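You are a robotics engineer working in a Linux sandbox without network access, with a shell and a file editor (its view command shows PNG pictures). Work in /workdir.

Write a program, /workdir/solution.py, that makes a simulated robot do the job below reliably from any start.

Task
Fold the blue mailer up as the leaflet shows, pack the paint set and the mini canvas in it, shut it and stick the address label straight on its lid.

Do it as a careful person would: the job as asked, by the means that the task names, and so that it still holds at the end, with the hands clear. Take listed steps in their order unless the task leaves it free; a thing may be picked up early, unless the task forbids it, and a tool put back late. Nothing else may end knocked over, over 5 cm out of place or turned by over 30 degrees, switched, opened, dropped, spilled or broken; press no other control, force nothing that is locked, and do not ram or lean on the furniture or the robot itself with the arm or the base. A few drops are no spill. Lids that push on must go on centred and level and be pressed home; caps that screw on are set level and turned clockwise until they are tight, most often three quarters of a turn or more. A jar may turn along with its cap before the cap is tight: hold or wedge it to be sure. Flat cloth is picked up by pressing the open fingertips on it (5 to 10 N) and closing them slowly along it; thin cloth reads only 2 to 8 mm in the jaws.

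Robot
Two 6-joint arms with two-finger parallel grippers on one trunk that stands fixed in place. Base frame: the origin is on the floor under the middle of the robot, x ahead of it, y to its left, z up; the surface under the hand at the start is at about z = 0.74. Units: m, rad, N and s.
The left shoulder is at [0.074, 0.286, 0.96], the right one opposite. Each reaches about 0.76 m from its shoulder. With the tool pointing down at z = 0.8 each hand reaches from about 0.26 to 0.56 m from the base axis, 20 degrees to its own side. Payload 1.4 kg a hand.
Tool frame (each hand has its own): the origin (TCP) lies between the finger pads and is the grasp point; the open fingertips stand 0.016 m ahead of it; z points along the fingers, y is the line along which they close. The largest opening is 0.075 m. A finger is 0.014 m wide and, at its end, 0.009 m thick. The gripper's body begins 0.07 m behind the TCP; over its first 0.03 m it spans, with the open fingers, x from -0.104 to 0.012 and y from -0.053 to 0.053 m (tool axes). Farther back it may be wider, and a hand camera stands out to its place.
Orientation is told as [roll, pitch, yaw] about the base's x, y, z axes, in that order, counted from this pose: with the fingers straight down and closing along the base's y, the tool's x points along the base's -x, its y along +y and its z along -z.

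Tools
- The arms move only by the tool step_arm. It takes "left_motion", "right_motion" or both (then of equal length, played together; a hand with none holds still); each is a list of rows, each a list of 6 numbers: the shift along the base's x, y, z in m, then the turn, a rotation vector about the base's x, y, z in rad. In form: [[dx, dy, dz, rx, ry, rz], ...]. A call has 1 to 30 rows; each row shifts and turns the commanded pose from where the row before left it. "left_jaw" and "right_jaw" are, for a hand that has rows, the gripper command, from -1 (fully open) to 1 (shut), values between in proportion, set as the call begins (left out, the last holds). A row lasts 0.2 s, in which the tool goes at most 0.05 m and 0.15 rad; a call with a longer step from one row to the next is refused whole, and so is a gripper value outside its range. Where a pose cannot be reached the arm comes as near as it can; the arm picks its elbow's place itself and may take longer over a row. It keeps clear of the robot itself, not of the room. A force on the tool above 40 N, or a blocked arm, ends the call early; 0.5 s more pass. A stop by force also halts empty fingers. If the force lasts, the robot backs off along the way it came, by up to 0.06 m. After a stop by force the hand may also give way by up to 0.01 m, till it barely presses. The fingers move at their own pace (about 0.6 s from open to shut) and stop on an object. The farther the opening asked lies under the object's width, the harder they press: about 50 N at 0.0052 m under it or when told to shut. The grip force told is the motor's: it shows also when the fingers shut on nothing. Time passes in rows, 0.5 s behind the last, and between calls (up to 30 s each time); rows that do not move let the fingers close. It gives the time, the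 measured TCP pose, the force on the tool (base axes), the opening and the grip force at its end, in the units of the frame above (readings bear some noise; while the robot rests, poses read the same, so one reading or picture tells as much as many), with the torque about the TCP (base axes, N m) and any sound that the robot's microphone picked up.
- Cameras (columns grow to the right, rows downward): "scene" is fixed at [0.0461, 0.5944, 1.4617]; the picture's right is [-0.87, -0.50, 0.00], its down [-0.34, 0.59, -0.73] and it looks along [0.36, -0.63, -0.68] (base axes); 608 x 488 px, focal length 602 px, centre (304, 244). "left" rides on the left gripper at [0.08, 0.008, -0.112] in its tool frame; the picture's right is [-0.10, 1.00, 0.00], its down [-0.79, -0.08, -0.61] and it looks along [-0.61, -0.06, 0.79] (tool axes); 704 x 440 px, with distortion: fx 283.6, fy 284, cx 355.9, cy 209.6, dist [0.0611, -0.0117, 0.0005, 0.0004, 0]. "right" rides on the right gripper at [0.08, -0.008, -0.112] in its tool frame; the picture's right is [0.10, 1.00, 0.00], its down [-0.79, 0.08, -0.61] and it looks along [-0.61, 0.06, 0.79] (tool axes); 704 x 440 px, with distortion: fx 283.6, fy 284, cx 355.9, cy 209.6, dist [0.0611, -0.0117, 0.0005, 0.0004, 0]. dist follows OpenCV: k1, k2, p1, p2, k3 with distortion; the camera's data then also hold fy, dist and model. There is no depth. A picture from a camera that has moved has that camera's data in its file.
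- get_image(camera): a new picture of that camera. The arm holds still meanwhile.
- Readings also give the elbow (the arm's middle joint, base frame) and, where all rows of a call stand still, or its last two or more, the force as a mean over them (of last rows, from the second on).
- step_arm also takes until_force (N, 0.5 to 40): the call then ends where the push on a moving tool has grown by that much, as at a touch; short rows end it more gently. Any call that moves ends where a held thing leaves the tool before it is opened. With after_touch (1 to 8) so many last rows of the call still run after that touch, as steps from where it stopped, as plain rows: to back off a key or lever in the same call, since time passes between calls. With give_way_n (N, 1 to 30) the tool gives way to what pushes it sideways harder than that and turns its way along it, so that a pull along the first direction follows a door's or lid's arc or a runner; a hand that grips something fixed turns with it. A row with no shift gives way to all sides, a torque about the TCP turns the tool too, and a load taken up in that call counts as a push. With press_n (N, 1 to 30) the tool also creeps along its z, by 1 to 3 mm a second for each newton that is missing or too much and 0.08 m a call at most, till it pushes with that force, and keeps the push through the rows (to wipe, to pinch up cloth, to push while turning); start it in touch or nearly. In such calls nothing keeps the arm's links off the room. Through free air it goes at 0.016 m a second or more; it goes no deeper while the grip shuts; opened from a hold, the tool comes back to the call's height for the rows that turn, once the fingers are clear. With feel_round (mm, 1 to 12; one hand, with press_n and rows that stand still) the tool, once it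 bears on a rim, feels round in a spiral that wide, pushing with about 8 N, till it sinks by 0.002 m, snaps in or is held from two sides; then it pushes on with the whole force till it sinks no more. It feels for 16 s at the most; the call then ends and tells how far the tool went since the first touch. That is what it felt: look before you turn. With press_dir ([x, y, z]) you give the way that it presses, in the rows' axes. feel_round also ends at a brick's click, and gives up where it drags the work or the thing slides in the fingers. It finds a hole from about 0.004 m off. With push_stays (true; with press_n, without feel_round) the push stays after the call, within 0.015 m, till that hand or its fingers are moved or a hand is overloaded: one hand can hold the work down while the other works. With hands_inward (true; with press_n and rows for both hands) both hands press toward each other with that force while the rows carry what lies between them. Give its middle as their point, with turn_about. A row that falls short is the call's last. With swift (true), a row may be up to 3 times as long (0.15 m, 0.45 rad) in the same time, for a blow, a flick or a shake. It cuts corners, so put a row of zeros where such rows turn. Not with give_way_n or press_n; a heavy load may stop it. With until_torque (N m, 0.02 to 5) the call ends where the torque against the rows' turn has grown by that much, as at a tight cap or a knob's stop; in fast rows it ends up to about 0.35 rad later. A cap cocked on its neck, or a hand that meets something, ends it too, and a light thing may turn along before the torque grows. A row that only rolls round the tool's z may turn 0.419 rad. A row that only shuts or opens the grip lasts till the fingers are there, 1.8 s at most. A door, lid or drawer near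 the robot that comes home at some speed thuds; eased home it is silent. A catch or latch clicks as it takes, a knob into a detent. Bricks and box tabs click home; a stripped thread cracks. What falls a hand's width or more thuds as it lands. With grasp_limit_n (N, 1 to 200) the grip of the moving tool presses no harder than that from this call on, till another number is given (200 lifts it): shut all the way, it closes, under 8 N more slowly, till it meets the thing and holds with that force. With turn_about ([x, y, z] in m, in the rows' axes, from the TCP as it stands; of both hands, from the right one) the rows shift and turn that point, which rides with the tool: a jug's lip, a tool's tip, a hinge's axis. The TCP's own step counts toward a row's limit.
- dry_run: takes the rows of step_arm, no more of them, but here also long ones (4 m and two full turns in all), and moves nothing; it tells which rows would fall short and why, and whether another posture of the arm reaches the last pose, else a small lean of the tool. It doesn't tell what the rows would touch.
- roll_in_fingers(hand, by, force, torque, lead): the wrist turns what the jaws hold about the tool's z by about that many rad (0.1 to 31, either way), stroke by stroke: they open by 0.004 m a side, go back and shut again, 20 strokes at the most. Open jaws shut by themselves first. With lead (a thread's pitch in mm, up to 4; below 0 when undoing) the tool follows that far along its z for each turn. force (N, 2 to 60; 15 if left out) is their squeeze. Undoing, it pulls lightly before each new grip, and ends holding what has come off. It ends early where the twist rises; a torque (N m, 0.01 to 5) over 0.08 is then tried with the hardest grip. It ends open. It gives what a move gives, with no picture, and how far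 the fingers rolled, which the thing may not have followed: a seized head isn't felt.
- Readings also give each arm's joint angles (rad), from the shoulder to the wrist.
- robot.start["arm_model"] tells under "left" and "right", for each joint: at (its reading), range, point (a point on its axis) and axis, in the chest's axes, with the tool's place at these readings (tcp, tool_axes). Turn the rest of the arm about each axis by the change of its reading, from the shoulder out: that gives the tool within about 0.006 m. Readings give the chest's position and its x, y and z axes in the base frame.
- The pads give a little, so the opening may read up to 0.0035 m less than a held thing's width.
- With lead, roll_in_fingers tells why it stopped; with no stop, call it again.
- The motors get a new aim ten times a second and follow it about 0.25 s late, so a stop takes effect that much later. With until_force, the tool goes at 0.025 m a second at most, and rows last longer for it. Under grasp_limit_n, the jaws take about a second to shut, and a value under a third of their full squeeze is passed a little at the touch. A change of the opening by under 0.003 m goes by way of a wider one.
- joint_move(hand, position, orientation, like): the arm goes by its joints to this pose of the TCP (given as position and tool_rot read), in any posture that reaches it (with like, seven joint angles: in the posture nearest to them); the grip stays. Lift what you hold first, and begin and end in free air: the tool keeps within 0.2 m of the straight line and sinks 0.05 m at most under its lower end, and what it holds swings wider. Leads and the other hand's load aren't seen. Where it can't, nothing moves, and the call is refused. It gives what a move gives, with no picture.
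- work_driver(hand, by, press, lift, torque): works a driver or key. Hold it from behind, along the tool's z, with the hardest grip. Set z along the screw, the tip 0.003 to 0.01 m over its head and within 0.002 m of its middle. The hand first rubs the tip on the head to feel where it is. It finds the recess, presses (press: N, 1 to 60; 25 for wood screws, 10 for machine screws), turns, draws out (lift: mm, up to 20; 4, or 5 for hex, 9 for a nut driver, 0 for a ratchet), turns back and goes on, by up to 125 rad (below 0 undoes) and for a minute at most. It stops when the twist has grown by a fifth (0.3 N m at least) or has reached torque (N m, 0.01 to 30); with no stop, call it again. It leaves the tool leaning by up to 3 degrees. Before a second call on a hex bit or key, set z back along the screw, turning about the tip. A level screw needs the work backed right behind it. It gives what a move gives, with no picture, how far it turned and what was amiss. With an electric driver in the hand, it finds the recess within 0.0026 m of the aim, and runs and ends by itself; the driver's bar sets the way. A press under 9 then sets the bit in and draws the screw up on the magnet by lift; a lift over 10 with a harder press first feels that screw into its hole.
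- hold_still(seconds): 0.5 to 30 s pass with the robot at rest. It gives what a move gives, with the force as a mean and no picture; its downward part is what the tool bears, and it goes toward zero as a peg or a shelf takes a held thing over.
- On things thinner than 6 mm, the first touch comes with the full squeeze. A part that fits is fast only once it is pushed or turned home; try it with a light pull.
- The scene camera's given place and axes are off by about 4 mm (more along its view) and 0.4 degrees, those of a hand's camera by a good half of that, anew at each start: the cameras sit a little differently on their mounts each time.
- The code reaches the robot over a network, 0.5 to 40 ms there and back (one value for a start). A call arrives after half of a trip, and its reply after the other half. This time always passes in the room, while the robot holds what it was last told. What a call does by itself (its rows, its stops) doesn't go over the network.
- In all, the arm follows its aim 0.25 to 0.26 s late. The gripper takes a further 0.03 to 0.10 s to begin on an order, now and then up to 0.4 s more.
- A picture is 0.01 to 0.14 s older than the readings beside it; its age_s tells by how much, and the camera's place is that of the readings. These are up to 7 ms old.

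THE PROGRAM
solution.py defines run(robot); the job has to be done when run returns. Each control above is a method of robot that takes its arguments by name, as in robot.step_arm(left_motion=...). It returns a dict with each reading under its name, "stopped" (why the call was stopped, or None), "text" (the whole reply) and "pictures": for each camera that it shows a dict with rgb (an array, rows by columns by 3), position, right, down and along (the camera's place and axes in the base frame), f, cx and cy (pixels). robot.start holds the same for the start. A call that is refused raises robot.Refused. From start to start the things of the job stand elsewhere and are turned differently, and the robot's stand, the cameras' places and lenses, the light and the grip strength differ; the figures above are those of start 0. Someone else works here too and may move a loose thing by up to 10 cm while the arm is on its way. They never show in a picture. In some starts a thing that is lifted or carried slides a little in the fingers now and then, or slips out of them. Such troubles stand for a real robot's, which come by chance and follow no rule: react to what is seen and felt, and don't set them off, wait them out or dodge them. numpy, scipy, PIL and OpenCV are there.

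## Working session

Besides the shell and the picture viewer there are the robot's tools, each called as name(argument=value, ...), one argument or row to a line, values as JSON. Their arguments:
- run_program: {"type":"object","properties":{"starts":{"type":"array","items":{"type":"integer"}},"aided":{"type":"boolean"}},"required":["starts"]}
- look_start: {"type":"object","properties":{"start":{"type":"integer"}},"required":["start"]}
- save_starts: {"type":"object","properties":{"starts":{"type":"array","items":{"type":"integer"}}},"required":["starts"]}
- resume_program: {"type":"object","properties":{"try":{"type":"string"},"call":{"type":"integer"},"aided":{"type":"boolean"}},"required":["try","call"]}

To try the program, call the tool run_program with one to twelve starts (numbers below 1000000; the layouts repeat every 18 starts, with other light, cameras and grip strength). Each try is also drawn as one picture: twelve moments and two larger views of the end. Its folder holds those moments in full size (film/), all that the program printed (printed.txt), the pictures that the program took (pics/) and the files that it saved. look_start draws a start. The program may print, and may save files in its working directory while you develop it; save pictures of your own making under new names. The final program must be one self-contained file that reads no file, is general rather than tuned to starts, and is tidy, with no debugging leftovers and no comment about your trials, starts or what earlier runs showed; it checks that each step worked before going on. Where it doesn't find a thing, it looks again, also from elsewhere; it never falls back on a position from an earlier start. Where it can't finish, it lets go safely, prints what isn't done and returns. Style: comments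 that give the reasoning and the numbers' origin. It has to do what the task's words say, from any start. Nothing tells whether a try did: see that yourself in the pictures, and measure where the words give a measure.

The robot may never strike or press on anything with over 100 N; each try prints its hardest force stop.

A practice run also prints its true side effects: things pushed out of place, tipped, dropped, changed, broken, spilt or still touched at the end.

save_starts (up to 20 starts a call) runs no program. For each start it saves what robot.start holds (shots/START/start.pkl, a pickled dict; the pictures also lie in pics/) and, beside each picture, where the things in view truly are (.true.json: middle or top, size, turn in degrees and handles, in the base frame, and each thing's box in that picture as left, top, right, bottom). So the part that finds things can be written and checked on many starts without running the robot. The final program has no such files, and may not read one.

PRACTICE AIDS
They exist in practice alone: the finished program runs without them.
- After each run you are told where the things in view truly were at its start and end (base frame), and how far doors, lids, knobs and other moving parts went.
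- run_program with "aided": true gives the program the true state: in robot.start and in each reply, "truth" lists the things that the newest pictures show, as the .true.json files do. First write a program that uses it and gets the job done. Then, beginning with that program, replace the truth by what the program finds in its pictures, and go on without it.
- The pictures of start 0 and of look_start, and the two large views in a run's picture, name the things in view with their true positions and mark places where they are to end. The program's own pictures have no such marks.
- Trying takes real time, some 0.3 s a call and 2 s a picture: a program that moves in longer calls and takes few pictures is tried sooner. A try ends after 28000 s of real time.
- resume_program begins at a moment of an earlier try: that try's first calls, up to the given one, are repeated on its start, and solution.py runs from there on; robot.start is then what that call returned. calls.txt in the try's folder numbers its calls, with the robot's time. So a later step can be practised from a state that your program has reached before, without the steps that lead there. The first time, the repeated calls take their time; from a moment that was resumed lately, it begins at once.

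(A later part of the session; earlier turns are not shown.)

```bash
cd /workdir; ./o > /tmp/o.txt; grep -v "^ look\|^ find" /tmp/o.txt | cut -c1-190
```

```text
## runs/077_start11
calibration 32 35 [1.3 1.45 1.5 1.31 1.81 1.57]
== mark a 71
 t 71 cpu 12
aside canvas [ 0.45 -0.28] right (1, -12) [ 0.44 -0.48]
aside paint set [ 0.34 -0.38] right (1, 0) [ 0.34 -0.44]
-- crease the tuck flap right (25, 1) None
station [ 0.45 -0.19] 96 [28. 24.85 28. 19.06 20. ] 55.581
-- crease the front flap right (-30, 1) None
 stop 2 stopped in row 1 (right hand): the force on the tool passed its limit at 40
 stop 1 stopped in row 2 (right hand): the force on the tool passed its limit at 40
 held 2.435 [-33.9 -18.4 17.8] [ 0. -0. 34.] 31.2 33 fw=56 [0.411, -0.183] 95.0 
-- crease the front flap right (30, -1) None
 stop 2 stopped in row 1 (right hand): the force on the tool passed its limit at 40
 stop 2 stopped in row 2 (right hand): the force on the tool passed its limit at 40
 stop 1 stopped in row 3 (right hand): the force on the tool passed its limit at 40
 held -7.4 [36.1 7.3 -0.5] [-1. -6. 36.] 26.3 0 fw=94 [0.365, -0.184] 104.0 
 stop 2 stopped in row 2 (right hand): the force on the tool passed its limit at 44
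station [ 0.32 -0.13] -159 [ 28. -1000. 28. -1000. 28.] 60.288
-- crease the top flap right (-22, 1) None
-- crease the wing flap right (163.7, -1) None
 held -8.0 [-34.1 156.9 3.7] [-3. 1. 20.] 33.9 0 llw=138 [0.329, -0.135] -159.0 
station [ 0.46 -0.21] 89 [ 24.5 -1000. 27. 25.06] 45.317
-- crease the wing flap right (163.7, 1) None
 held -8.0 [ 40.2 164.9 8.5] [ 7. -1. 21.] 32.3 0 rlw=141 [0.462, -0.205] 92.0 
-- crease the wing flap right (163.7, -1) None
 held -8.0 [-39.2 164.1 9.4] [-4. -4. 22.] 37.1 0 llw=143 [0.462, -0.208] 92.0 
station [ 0.38 -0.15] 55 [23.61 22.1 ] 33.342
-- crease the front flap right (-30, -1) None
 stop 2 stopped in row 1 (right hand): the force on the tool passed its limit at 40
 stop 2 stopped in row 2 (right hand): the force on the tool passed its limit at 40
 held -4.991 [-36.3 -2. 4.4] [-0. -8. 27.] 27.1 0 fw=123 [0.372, -0.136] 53.0 
-- crease the top flap right (22, -1) None
== mark b 498
 t 705 cpu 33
station [ 0.41 -0.17] 3 [14.54] 33.464
-- fold the back wall left (-25, -1, 20) (('floor', -25, -18), (-158.198, 10.770), 180)
 free 131.452 139.427 150.6 [-27.7 71.3 78.7] [ 1. -1. 14.] 2.9 41 bw=140 lbe=-11 l=-103 tf=4 [0.404, -0.164] 5.0 
 back 167.97 170.749 166.309 [-25. 47.3 63.9] [ 1. 2. 14.] 3.3 44 bw=150 lbe=-34 l=-118 rbe=-34 tf=7 [0.411, -0.185] 5.0 
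== mark c 530
 t 774 cpu 42
station [ 0.34 -0.06] 81 [21.78 21.78 25.86 23.66] 39.171
-- turn a back ear in left (20.7, 0.047, -1, 0) ((('outer', -1), -118, 0), (130, 14), 90)
 ear [63.9 32.9 34.5] [4. 2. 3.] 1.9 58 rbe=136 [0.342, -0.057] 81.0 
-- turn a back ear in right (23.1, 0.080, 1, 0) ((('outer', 1), 118, 0), (50, 14), 90)
 ear [-60.6 29.7 32.8] [ 2. 0. -0.] 1.9 58 lbe=136 l=-62 [0.341, -0.057] 81.0 
station [ 0.35 -0.07] 89 [21.78 21.78] 29.014
-- turn a front ear in left (-1.1, 0.022, -1, 18) ((('outer', -1), -118, 0), (130, 14), 90)
 ear [ 62.6 -32.5 37.1] [4. 5. 1.] 1.8 58 fw=75 rfe=133 [0.358, -0.071] 89.0 
-- turn a front ear in right (-1.1, 0.022, 1, 18) ((('outer', 1), 118, 0), (50, 14), 90)
 ear [-63.9 -33.2 37.8] [-4. 3. 5.] 1.6 58 lfe=133 [0.358, -0.071] 89.0 
== mark d 602
 t 925 cpu 51
station [ 0.37 -0.07] 67 [22.03] 28.414
-- raise a side wall left (-15, -1, 20) ((('outer', -1), -118, 0), (180, 14), 90)
station [ 0.38 -0.12] 67 [20.75] 28.414
-- raise a side wall left (15, -1, 20) ((('outer', -1), -118, 0), (180, 14), 90)
station [ 0.35 -0.13] 45 [21.44] 29.146
-- raise a side wall left (15, -1, 20) ((('outer', -1), -118, 0), (230, 14), 90)
== mark e1 662
 t 1026 cpu 56
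station [ 0.38 -0.16] 68 [21.84] 29.464
left (26, 1, -15) {'front': 73, 'back': 78}
 245 [76.5 25.5 29. ] [4. 7. 2.] 25.9 2 rbe=89 rfe=89 riw=84 row=88 rwt=72 [0.387, -0.16] 68.0 
 push 40 3 16.858 [90.5 23.9 25.9] [-7. -5. 6.] 15.6 7 riw=111 rwt=68 [0.387, -0.16] 68.0 
 push 40 11 16.858 [120.3 21.2 25.1] [-8. -4. 8.] 18.7 10 liw=35 lwt=31 riw=118 row=90 rwt=62 [0.402, -0.137] 69.0 
 push 49 11 18.42 [129.5 21.8 16.6] [2. 5. 7.] 22.2 33 lwt=21 [0.406, -0.128] 69.0 1 
 push 41 15 17.031 [131.6 21.4 21.4] [-7. -3. 4.] 20.7 31 low=2 riw=120 rwt=60 [0.407, -0.128] 69.0 2 
 push 50 6 18.594 [121.5 22. 18. ] [9. 7. 7.] 20.8 24 [0.406, -0.131] 69.0 1 
 clamp [96.8 28.2 19.7] [8. 2. 6.] 8.6 37 lwt=13 [0.397, -0.146] 71.0 2 
 push 42 9 17.205 [116.5 22.9 21.4] [0. 5. 3.] 18.7 11 lwt=15 [0.403, -0.139] 70.0 1 
 push 50 7 18.594 [117.2 23.9 14.6] [5. 7. 5.] 20.5 23 [0.403, -0.138] 70.0 1 
 slide [88.3 25.3 12.6] [2. 3. 2.] 9.1 15 low=0 lwt=24 [0.395, -0.157] 69.0 1 
helper 0.005 ()
== mark f1 720
 t 1093 cpu 61
## runs/077_start15
calibration 34 35 [1.53 1.69 1.55 1.44 1.46 1.56]
== mark a 71
 t 74 cpu 12
-- crease the top flap left (22, 1) None
-- crease the front flap left (-30, -1) None
 stop 2 stopped in row 2 (left hand): the force on the tool passed its limit at 40 
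 stop 2 stopped in row 1 (left hand): the force on the tool passed its limit at 40 
 stop 2 stopped in row 2 (left hand): the force on the tool passed its limit at 40 
 held -4.22 [-20. 9.2 -1.7] [ 1. -5. 26.] 27.5 0 fw=116 rwt=34 [0.365, 0.056] 69.0 
 stop 2 stopped in row 2 (left hand): the force on the tool passed its limit at 46 
-- crease the front flap left (30, 1) None
 stop 2 stopped in row 1 (left hand): the force on the tool passed its limit at 40 
 held -7.82 [27.1 7. -0.8] [ 2. -0. 36.] 32.7 0 fw=136 lfe=-3 rfe=-3 [0.348, 0.057] 70.0 
-- crease the front flap right (-30, -1) None
 stop 2 stopped in row 2 (right hand): the force on the tool passed its limit at 40
 held -3.451 [-37.4 -4.7 0.5] [ 3. -7. 29.] 31.7 0 fw=134 [0.34, 0.059] 68.0 
station [0.48 0.06] 76 [-1000. -1000. 21.12 28. ] 45.414
-- crease the wing flap left (163.7, -1) None
 held -5.161 [-39.6 163.6 7.8] [-5. 1. 21.] 32.2 0 llw=143 [0.486, 0.055] 74.0 
-- crease the wing flap left (163.7, 1) None
 held -2.701 [ 42.3 165.1 7.9] [ 3. -4. 23.] 32.7 0 rlw=141 [0.484, 0.064] 74.0 
station [0.33 0.01] -143 [22. 22.] 69.469
-- crease the tuck flap right (25, -1) None
-- crease the top flap left (-22, 1) None
== mark b 377
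 t 536 cpu 20
station [0.37 0.05] 179 [14.54] 32.858
-- fold the back wall right (25, 1, -20) (('floor', 25, -18), (-21.801, 10.770), 0)
 free 130.899 136.666 147.379 [26.2 71.1 80.2] [ 1. -1. 13.] 2.7 35 bw=140 l=-100 rbe=-9 tf=4 [0.378, 0.046] 178.0 
 back 169.925 171.237 166.438 [23.1 44.9 62.9] [-1. 1. 14.] 3.6 40 bw=150 lbe=-38 l=-118 rbe=-38 tf=8 [0.384, 0.07] 178.0 
== mark c 411
 t 609 cpu 32
-- turn a front ear in left (-1.1, 0.022, -1, -7) ((('outer', 1), 118, 0), (50, 14), 90)
 ear [-64.9 -32.3 36.9] [-6. 1. 6.] 2.0 51 lbe=-19 lfe=134 rfe=-1 [0.373, 0.046] 177.0 1 
station [0.37 0.05] 102 [21.78 23.91 26.08] 45.0
-- turn a back ear in right (21.2, 0.047, 1, 0) ((('outer', 1), 118, 0), (50, 14), 90)
 ear [-62.7 34.1 35.4] [-3. 2. 5.] 1.8 51 lbe=136 [0.372, 0.048] 104.0 
-- turn a back ear in left (21.3, 0.080, -1, 8) ((('outer', -1), -118, 0), (180, 14), 90)
 ear [55.9 25.7 34.4] [ 4. -0. 6.] 1.6 51 bw=82 l=-66 rbe=133 [0.374, 0.041] 101.0 
-- turn a front ear in left (-0.9, 0.022, -1, 18) ((('outer', -1), -118, 0), (130, 14), 90)
 ear [ 62.9 -31.1 34.5] [2. 2. 2.] 1.7 51 rfe=133 [0.372, 0.041] 101.0 
== mark d 476
 t 750 cpu 38
station [0.38 0.04] 79 [24.22] 28.814
-- raise a side wall left (15, -1, 20) ((('outer', -1), -118, 0), (180, 14), 90)
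== mark e1 496
 t 782 cpu 39
station [0.39 0.04] 79 [21.73] 26.0
left (18, 1, 0) {'front': 78, 'back': 77}
 245 [77. 18.5 26.7] [ 1. -0. 2.] 25.6 1 rbe=89 rfe=89 riw=88 row=89 rwt=68 [0.398, 0.044] 79.0 
 push 40 3 16.858 [97.8 18.5 23.4] [1. 6. 1.] 31.4 0 riw=114 rwt=54 [0.401, 0.053] 79.0 
 push 40 11 16.858 [123. 16.9 28. ] [-1. 5. 4.] 18.6 15 liw=32 lwt=32 riw=121 row=90 rwt=58 [0.406, 0.075] 78.0 1 
 push 49 11 18.42 [127.1 17.6 23.2] [-5. -7. 8.] 20.1 19 lwt=27 [0.406, 0.078] 79.0 
 push 41 15 17.031 [129.1 17.1 27.2] [-7. -5. 2.] 19.0 23 [0.407, 0.079] 78.0 1 
 push 50 6 18.594 [123.8 17.5 22.6] [ 6. 3. 12.] 20.3 15 [0.407, 0.08] 78.0 
 clamp [90.1 22. 19.8] [7. 0. 6.] 8.3 36 lwt=29 [0.398, 0.051] 79.0 
 push 42 9 17.205 [115.4 17.5 25. ] [-0. 3. 2.] 18.4 7 low=2 [0.405, 0.068] 78.0 2 
 push 50 7 18.594 [116.6 17.8 19.9] [1. 4. 8.] 19.6 7 low=-0 [0.405, 0.069] 78.0 
 slide [85.4 19.7 22.1] [-1. -1. 19.] 8.1 33 [0.401, 0.044] 80.0 1 
helper 0.005 ()
== mark f1 551
 t 842 cpu 44
## runs/077_start2
calibration 32 34 [1.57 1.42 1.2 1.37 1.66 1.25]
== mark a 69
 t 70 cpu 12
-- crease the top flap right (22, -1) None
-- crease the top flap right (-22, -1) None
station [ 0.41 -0.06] 155 [28. 28. 21. 28.] 70.21
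-- crease the front flap right (30, 1) None
 stop 2 stopped in row 2 (right hand): the force on the tool passed its limit at 40
 stop 2 stopped in row 2 (right hand): the force on the tool passed its limit at 40
 held -2.651 [38.5 -7.9 2. ] [-3. -7. 29.] 26.3 0 fw=136 lfe=-4 rfe=-4 [0.4, -0.066] -159.0 
 stop 2 stopped in row 1 (right hand): the force on the tool passed its limit at 40
-- crease the tuck flap right (25, -1) None
-- crease the wing flap right (163.7, -1) None
 stop 1 stopped in row 10 (right hand): the force on the tool passed its limit at 4
 held -4.641 [-35.2 161.8 2.7] [-4. -0. 22.] 32.7 0 llw=146 [0.404, -0.07] -163.0 
station [ 0.46 -0.13] 92 [27.25 25.06] 41.928
-- crease the front flap right (-30, -1) None
 stop 2 stopped in row 1 (right hand): the force on the tool passed its limit at 40
 held -8.0 [-28. 0.6 -2.1] [-2. -8. 32.] 32.8 0 fw=138 lfe=-6 rfe=-6 [0.453, -0.126] 93.0 
station [ 0.46 -0.15] 63 [22.5 28. ] 29.732
-- crease the front flap right (-30, -1) None
 held -5.451 [-35.7 -2.8 0.2] [-0. -5. 29.] 32.4 0 fw=144 lfe=-23 rfe=-23 [0.467, -0.139] 63.0 
 stop 2 stopped in row 3 (right hand): the force on the tool passed its limit at 40
-- crease the wing flap right (163.7, 1) None
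 held -3.161 [ 37.4 165. 3.9] [ 3. 2. 24.] 32.9 0 rlw=139 [0.46, -0.127] 63.0 
station [ 0.47 -0.1 ] 70 [28.] 27.732
station [ 0.47 -0.09] 77 [27.] 26.414
-- crease the wing flap right (163.7, 1) None
 held -1.201 [ 36. 166.3 6.2] [ 4. 2. 21.] 36.1 0 rlw=142 [0.477, -0.084] 77.0 
== mark b 450
 t 627 cpu 26
station [ 0.49 -0.1 ] 69 [14.26] 26.732
-- fold the back wall left (25, 1, -20) (('floor', -25, -18), (-168.690, 20.396), 180)
 free 131.891 137.882 149.948 [27.6 72.8 79.4] [-1. -0. 13.] 3.0 38 bw=137 lbe=-4 l=-101 rbe=-4 tf=5 [0.491, -0.096] 69.0 
 back 167.119 168.444 166.368 [23.6 50.2 63.8] [-1. 1. 12.] 3.6 42 bw=147 lbe=-25 l=-116 rbe=-25 tf=8 [0.509, -0.108] 69.0 
== mark c 482
 t 694 cpu 36
-- turn a back ear in left (40.8, 0.080, -1, -14) ((('outer', -1), -118, 0), (130, 14), 90)
 ear [59. 28.4 34.1] [-0. 1. 0.] 1.8 57 l=-61 rbe=137 [0.489, -0.093] 68.0 
station [ 0.42 -0.05] 98 [21.78 21.78 26.6 ] 31.61
-- turn a back ear in right (8.8, 0.047, 1, 0) ((('outer', 1), 118, 0), (50, 14), 90)
 ear [-63. 33.8 34.7] [-2. 1. 3.] 2.0 51 lbe=137 [0.43, -0.049] 97.0 
-- turn a front ear in left (-9.0, 0.022, -1, 18) ((('outer', -1), -118, 0), (130, 14), 90)
 ear [ 64.9 -30.1 35.5] [6. 5. 3.] 1.5 57 fw=84 rfe=132 [0.43, -0.049] 97.0 1 
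-- turn a front ear in right (-9.0, 0.022, 1, 18) ((('outer', 1), 118, 0), (50, 14), 90)
 ear [-62.7 -27.7 33.9] [-1. -0. 2.] 1.7 57 lfe=132 [0.429, -0.049] 97.0 
== mark d 546
 t 835 cpu 43
station [ 0.42 -0.07] 74 [21.] 28.414
-- raise a side wall left (15, -1, 20) ((('outer', -1), -118, 0), (180, 14), 90)
 stop 0 stopped in row 3 (left hand): the force on the tool passed its limit at 51 
!! stopped in row 3 (left hand): the force on the tool passed its limit at 51 N (the readings are from after the stop); the commanded pose is now the measured one
station [ 0.4 -0.08] 60 [25.85] 28.146
-- raise a side wall left (-15, -1, 20) ((('outer', -1), -118, 0), (180, 14), 90)
== mark e1 586
 t 896 cpu 47
station [ 0.38 -0.12] 75 [21.87] 29.146
left (26, 1, -15) {'front': 81, 'back': 78}
 245 [77.6 23.4 28.2] [ 1. -0. 3.] 25.3 1 rbe=89 rfe=89 riw=98 row=90 rwt=59 [0.391, -0.12] 74.0 
 push 40 3 16.858 [92.3 22.4 22.2] [-5. -5. 0.] 17.3 1 riw=119 rwt=60 [0.391, -0.12] 74.0 
 push 40 11 16.858 [99.6 19. 21.3] [-10. 2. 5.] 18.0 5 [0.394, -0.119] 73.0 
 push 49 11 18.42 [101.2 18.2 16.3] [-8. 4. 8.] 19.5 4 [0.395, -0.118] 73.0 
 push 41 15 17.031 [109.4 15.2 17.2] [-16. -5. 0.] 18.8 10 [0.398, -0.111] 72.0 
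 push 50 6 18.594 [105.7 16.5 15.8] [-5. -6. 5.] 19.4 5 [0.398, -0.11] 72.0 
 clamp [92.7 27.8 18.6] [ 4. -2. 3.] 8.3 42 riw=122 rwt=58 [0.393, -0.11] 75.0 1 
 push 42 9 17.205 [116.7 23.6 23.1] [-3. -1. 3.] 18.9 9 low=2 riw=120 rwt=59 [0.399, -0.097] 74.0 2 
 push 50 7 18.594 [118. 24.6 17.3] [-3. -4. 7.] 20.7 15 liw=39 low=-0 lwt=31 [0.399, -0.095] 74.0 
 slide [102.3 30.7 17.1] [ 7. -0. 13.] 11.0 18 [0.395, -0.101] 76.0 
helper 0.005 ()
== mark f1 638
 t 955 cpu 52
## runs/077_start4
calibration 34 35 [1.72 1.43 1.41 1.39 1.86 1.74]
== mark a 71
 t 73 cpu 14
-- crease the top flap right (22, -1) None
-- crease the tuck flap right (25, 1) None
-- crease the top flap right (22, 1) None
station [ 0.43 -0.09] 31 [28. 28. 25.06] 43.728
-- crease the front flap right (-30, -1) None
 stop 2 stopped in row 2 (right hand): the force on the tool passed its limit at 40
 held -2.271 [-34.8 -12.3 4.7] [ 5. -4. 30.] 26.7 1 fw=141 lfe=-14 rfe=-14 [0.435, -0.092] 29.0 
-- crease the wing flap left (163.7, 1) None
 held -0.141 [ 40.2 166.8 6.5] [ 5. -3. 21.] 33.0 0 rlw=139 [0.439, -0.086] 29.0 
-- crease the wing flap left (163.7, -1) None
 held 0.339 [-43.9 167.6 8.1] [-1. -5. 23.] 33.0 0 llw=144 [0.434, -0.089] 26.0 
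station [ 0.44 -0.06] 18 [25.5] 27.732
-- crease the wing flap left (163.7, 1) None
 held -0.161 [ 38.3 164.3 5.7] [ 4. -0. 23.] 36.5 0 rlw=138 [0.45, -0.058] 19.0 
station [ 0.4 -0.06] 26 [28.] 30.214
-- crease the wing flap left (163.7, 1) None
 held -2.681 [ 37.5 166. 7.3] [ 5. -0. 20.] 35.7 0 rlw=142 [0.408, -0.058] 26.0 
== mark b 375
 t 528 cpu 22
-- fold the back wall left (-25, -1, -20) (('floor', 0, -18), (-168.690, 20.396), 180)
 free 150 134.232 142.097 [-29.5 77.7 89.8] [ 2. 4. 22.] 2.3 52 bw=5 l=110 tf=-73 [0.406, -0.057] 28.0 
 back 160 156.108 147.274 [-28.2 54.8 83.9] [-3. 2. 28.] 2.1 52 bw=23 fw=82 rlw=82 tf=-96 [0.406, -0.057] 27.0 1 
-- fold the back wall left (-25, -1, 0) (('floor', -25, -18), (-158.198, 10.770), 180)
 stop 0 stopped in row 8 (left hand): the force on the tool passed its limit at 60 
!! stopped in row 8 (left hand): the force on the tool passed its limit at 60 N (the readings are from after the stop); the commanded pose is now the measured one
station [ 0.42 -0.1 ] 20 [14.54] 27.732
-- fold the back wall left (-25, -1, 20) (('floor', -25, -18), (-158.198, 10.770), 180)
 stop 0 stopped in row 8 (left hand): the force on the tool passed its limit at 43 
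!! stopped in row 8 (left hand): the force on the tool passed its limit at 43 N (the readings are from after the stop); the commanded pose is now the measured one
station [ 0.39 -0.1 ] 5 [14.54] 27.828
-- fold the back wall left (-25, -1, 20) (('floor', -25, -18), (-158.198, 10.770), 180)
 stop 0 stopped in row 8 (left hand): the force on the tool passed its limit at 47 
!! stopped in row 8 (left hand): the force on the tool passed its limit at 47 N (the readings are from after the stop); the commanded pose is now the measured one
-- fold the back wall left (-25, -1, 0) (('floor', -25, -18), (-90.0, 4.0), 180)
 stop 0 stopped in row 7 (left hand): the force on the tool passed its limit at 49 
!! stopped in row 7 (left hand): the force on the tool passed its limit at 49 N (the readings are from after the stop); the commanded pose is now the measured one
Traceback (most recent call last):
 File "solution.py", line 2437, in run
 try: main(rec)
 File "solution.py", line 2535, in main
 whole(b)
 File "solution.py", line 2522, in whole
 b.do([BackWall()]); keep(b,'c')
 File "solution.py", line 1454, in do
 raise Trouble("it didn't work to " + step.name)
<run_path>.Trouble: it didn't work to fold the back wall
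## runs/077_start5
calibration 31 33 [1.15 1.14 1.08 1.34 1.29 1.36]
== mark a 67
 t 70 cpu 12
aside canvas [ 0.44 -0.15] right (-1, -12) [ 0.56 -0.36]
-- crease the top flap left (-22, -1) None
-- crease the top flap left (-22, 1) None
station [0.48 0.06] 140 [22.29 21.18 14.98 28. ] 40.293
-- crease the wing flap right (163.7, -1) None
 held -1.601 [-41.8 167.3 7. ] [-4. -1. 23.] 32.6 0 llw=137 [0.479, 0.06] 138.0 
-- crease the tuck flap left (25, -1) None
-- crease the front flap left (30, 1) None
 stop 2 stopped in row 2 (left hand): the force on the tool passed its limit at 40 
 held -2.391 [39.1 -9.9 0.9] [-2. -6. 29.] 26.1 0 fw=127 [0.468, 0.051] 140.0 
station [0.45 0.02] 140 [ 28. -1000. 28.] 27.414
-- crease the front flap left (30, 1) None
 stop 0 stopped in row 7 (left hand): the force on the tool passed its limit at 40 
!! stopped in row 7 (left hand): the force on the tool passed its limit at 40 N (the readings are from after the stop); the commanded pose is now the measured one
-- crease the wing flap right (163.7, -1) None
 held -5.201 [-38.6 166.5 7.3] [-5. -2. 21.] 36.4 0 llw=137 [0.453, 0.021] 140.0 
station [0.47 0.1 ] 88 [ 9.21 25.9 28. ] 34.389
-- crease the wing flap left (163.7, -1) None
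 held -4.301 [-37.4 166.7 8. ] [-6. 1. 20.] 35.2 0 llw=142 [0.468, 0.095] 88.0 
-- crease the wing flap left (163.7, 1) None
 held -4.621 [ 44.5 165. 9.1] [ 2. -3. 26.] 33.4 0 rlw=139 [0.463, 0.104] 89.0 
station [0.43 0.07] 44 [28. 23.36] 32.464
-- crease the front flap left (30, 1) None
 stop 2 stopped in row 1 (left hand): the force on the tool passed its limit at 40 
 held -4.58 [22.3 1.4 -1.8] [-0. -2. 36.] 33.1 0 fw=129 [0.425, 0.083] 46.0 
station [0.43 0.07] 39 [28.] 26.414
-- crease the wing flap left (163.7, 1) None
 held -6.401 [ 36.9 166.7 8.7] [ 6. -0. 21.] 36.3 0 rlw=140 [0.428, 0.071] 39.0 
== mark b 465
 t 678 cpu 29
-- fold the back wall left (-25, -1, -20) (('floor', 0, -18), (-168.690, 20.396), 180)
 free 138.479 136.385 139.439 [-27.8 71.2 90. ] [ 0. 3. 22.] 2.0 52 bw=7 l=110 tf=-76 [0.427, 0.072] 40.0 
 back 160 156.786 144.541 [-27.6 49. 84.4] [-3. 2. 31.] 1.9 52 bw=23 llw=83 rlw=80 tf=-99 [0.427, 0.071] 39.0 
-- fold the back wall left (-25, -1, 0) (('floor', -25, -18), (-158.198, 10.770), 180)
 stop 0 stopped in row 7 (left hand): the force on the tool passed its limit at 41 
!! stopped in row 7 (left hand): the force on the tool passed its limit at 41 N (the readings are from after the stop); the commanded pose is now the measured one
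station [0.44 0.05] 17 [14.54] 28.414
-- fold the back wall left (-25, -1, 20) (('floor', -25, -18), (-158.198, 10.770), 180)
 stop 0 stopped in row 6 (left hand): the force on the tool passed its limit at 43 
!! stopped in row 6 (left hand): the force on the tool passed its limit at 43 N (the readings are from after the stop); the commanded pose is now the measured one
station [0.41 0.02] 7 [14.54] 28.146
-- fold the back wall left (-25, -1, 20) (('floor', -25, -18), (-158.198, 10.770), 180)
 stop 0 stopped in row 6 (left hand): the force on the tool passed its limit at 46 
!! stopped in row 6 (left hand): the force on the tool passed its limit at 46 N (the readings are from after the stop); the commanded pose is now the measured one
station [ 0.39 -0.01] 5 [14.54] 27.828
-- fold the back wall left (25, -1, 20) (('floor', -25, -18), (-90.0, 4.0), 180)
 stop 0 stopped in row 6 (left hand): the force on the tool passed its limit at 46 
!! stopped in row 6 (left hand): the force on the tool passed its limit at 46 N (the readings are from after the stop); the commanded pose is now the measured one
Traceback (most recent call last):
 File "solution.py", line 2437, in run
 try: main(rec)
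 File "solution.py", line 2535, in main
 whole(b)
 File "solution.py", line 2522, in whole
 b.do([BackWall()]); keep(b,'c')
 File "solution.py", line 1454, in do
 raise Trouble("it didn't work to " + step.name)
<run_path>.Trouble: it didn't work to fold the back wall
## runs/077_start8
calibration 33 35 [1.43 1.64 1.47 1.35 1.46 1.33]
== mark a 71
 t 72 cpu 13
-- crease the top flap left (-22, -1) None
-- crease the top flap left (-22, 1) None
station [0.44 0.08] 146 [25.01 28. 25.06 28. ] 62.492
-- crease the tuck flap left (25, -1) None
-- crease the wing flap right (163.7, 1) None
 held -4.681 [ 44.4 169. 5.9] [ 4. -4. 25.] 32.1 0 rlw=140 [0.445, 0.086] 148.0 
-- crease the wing flap right (163.7, -1) None
 held -2.241 [-40.5 167.2 5.2] [-5. -1. 22.] 32.3 0 llw=141 [0.449, 0.083] 147.0 
-- crease the front flap left (30, 1) None
 stop 2 stopped in row 2 (left hand): the force on the tool passed its limit at 40 
 held -6.591 [40.3 -9.2 2. ] [-4. -5. 30.] 23.9 0 fw=127 rwt=42 [0.433, 0.071] 147.0 
station [0.4 0.07] 147 [28.] 27.0
-- crease the front flap left (30, 1) None
 stop 2 stopped in row 1 (left hand): the force on the tool passed its limit at 40 
 stop 1 stopped in row 1 (left hand): the force on the tool passed its limit at 40 
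 held -6.291 [ 35.8 -12.2 4.2] [-5. -6. 30.] 32.3 0 fw=134 [0.404, 0.067] 147.0 
station [0.4 0.03] 132 [28.] 27.828
-- crease the front flap left (30, 1) None
 stop 2 stopped in row 2 (left hand): the force on the tool passed its limit at 40 
 held -6.571 [38.4 -6.4 2.6] [-4. -7. 29.] 31.8 0 fw=129 [0.392, 0.032] 134.0 
== mark b 408
 t 572 cpu 22
station [0.45 0.09] 164 [14.54] 31.928
-- fold the back wall right (25, 1, -20) (('floor', 25, -18), (-21.801, 10.770), 0)
 free 132.712 123.498 176.098 [31.1 92.6 52.9] [0. 0. 6.] 3.6 46 bw=20 fw=78 l=26 row=2 tf=17 [0.474, 0.181] 164.0 12 
 back 160 146.021 180.0 [30.6 76.2 37.5] [0. 4. 8.] 4.0 47 bw=25 l=29 tf=20 [0.479, 0.197] 164.0 25 
-- fold the back wall right (25, 1, 0) (('floor', 25, -18), (-21.801, 10.770), 0)
 free 132.149 110.314 180.0 [ 28.6 102.6 42.7] [3. 3. 1.] 0.0 44 bw=9 tf=67 [0.417, 0.082] 165.0 
 back 160 124.081 180.0 [26.6 86.6 24.4] [1. 2. 2.] 0.0 44 [0.416, 0.081] 165.0 11 
station [0.4 0.09] 172 [14.54] 26.732
-- fold the back wall right (25, 1, -20) (('floor', 25, -18), (-21.801, 10.770), 0)
 free 137.08 137.628 142.321 [30.1 67.8 84.9] [-0. 2. 20.] 2.1 57 l=110 tf=-80 [0.403, 0.095] 172.0 
 back 180 180.044 167.835 [28.3 19.8 71.5] [ 4. -0. 23.] 2.0 57 bw=41 llw=81 rlw=81 tf=-108 [0.404, 0.097] 173.0 
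-- fold the back wall right (25, 1, 0) (('floor', 25, -18), (-21.801, 10.770), 0)
 stop 0 stopped in row 6 (right hand): the force on the tool passed its limit at 53
!! stopped in row 6 (right hand): the force on the tool passed its limit at 53 N (the readings are from after the stop); the commanded pose is now the measured one
station [0.43 0.12] -172 [14.54] 27.828
-- fold the back wall right (25, 1, -20) (('floor', 25, -18), (-21.801, 10.770), 0)
 stop 0 stopped in row 5 (right hand): the force on the tool passed its limit at 54
!! stopped in row 5 (right hand): the force on the tool passed its limit at 54 N (the readings are from after the stop); the commanded pose is now the measured one
Traceback (most recent call last):
 File "solution.py", line 2437, in run
 try: main(rec)
 File "solution.py", line 2535, in main
 whole(b)
 File "solution.py", line 2522, in whole
 b.do([BackWall()]); keep(b,'c')
 File "solution.py", line 1454, in do
 raise Trouble("it didn't work to " + step.name)
<run_path>.Trouble: it didn't work to fold the back wall
```

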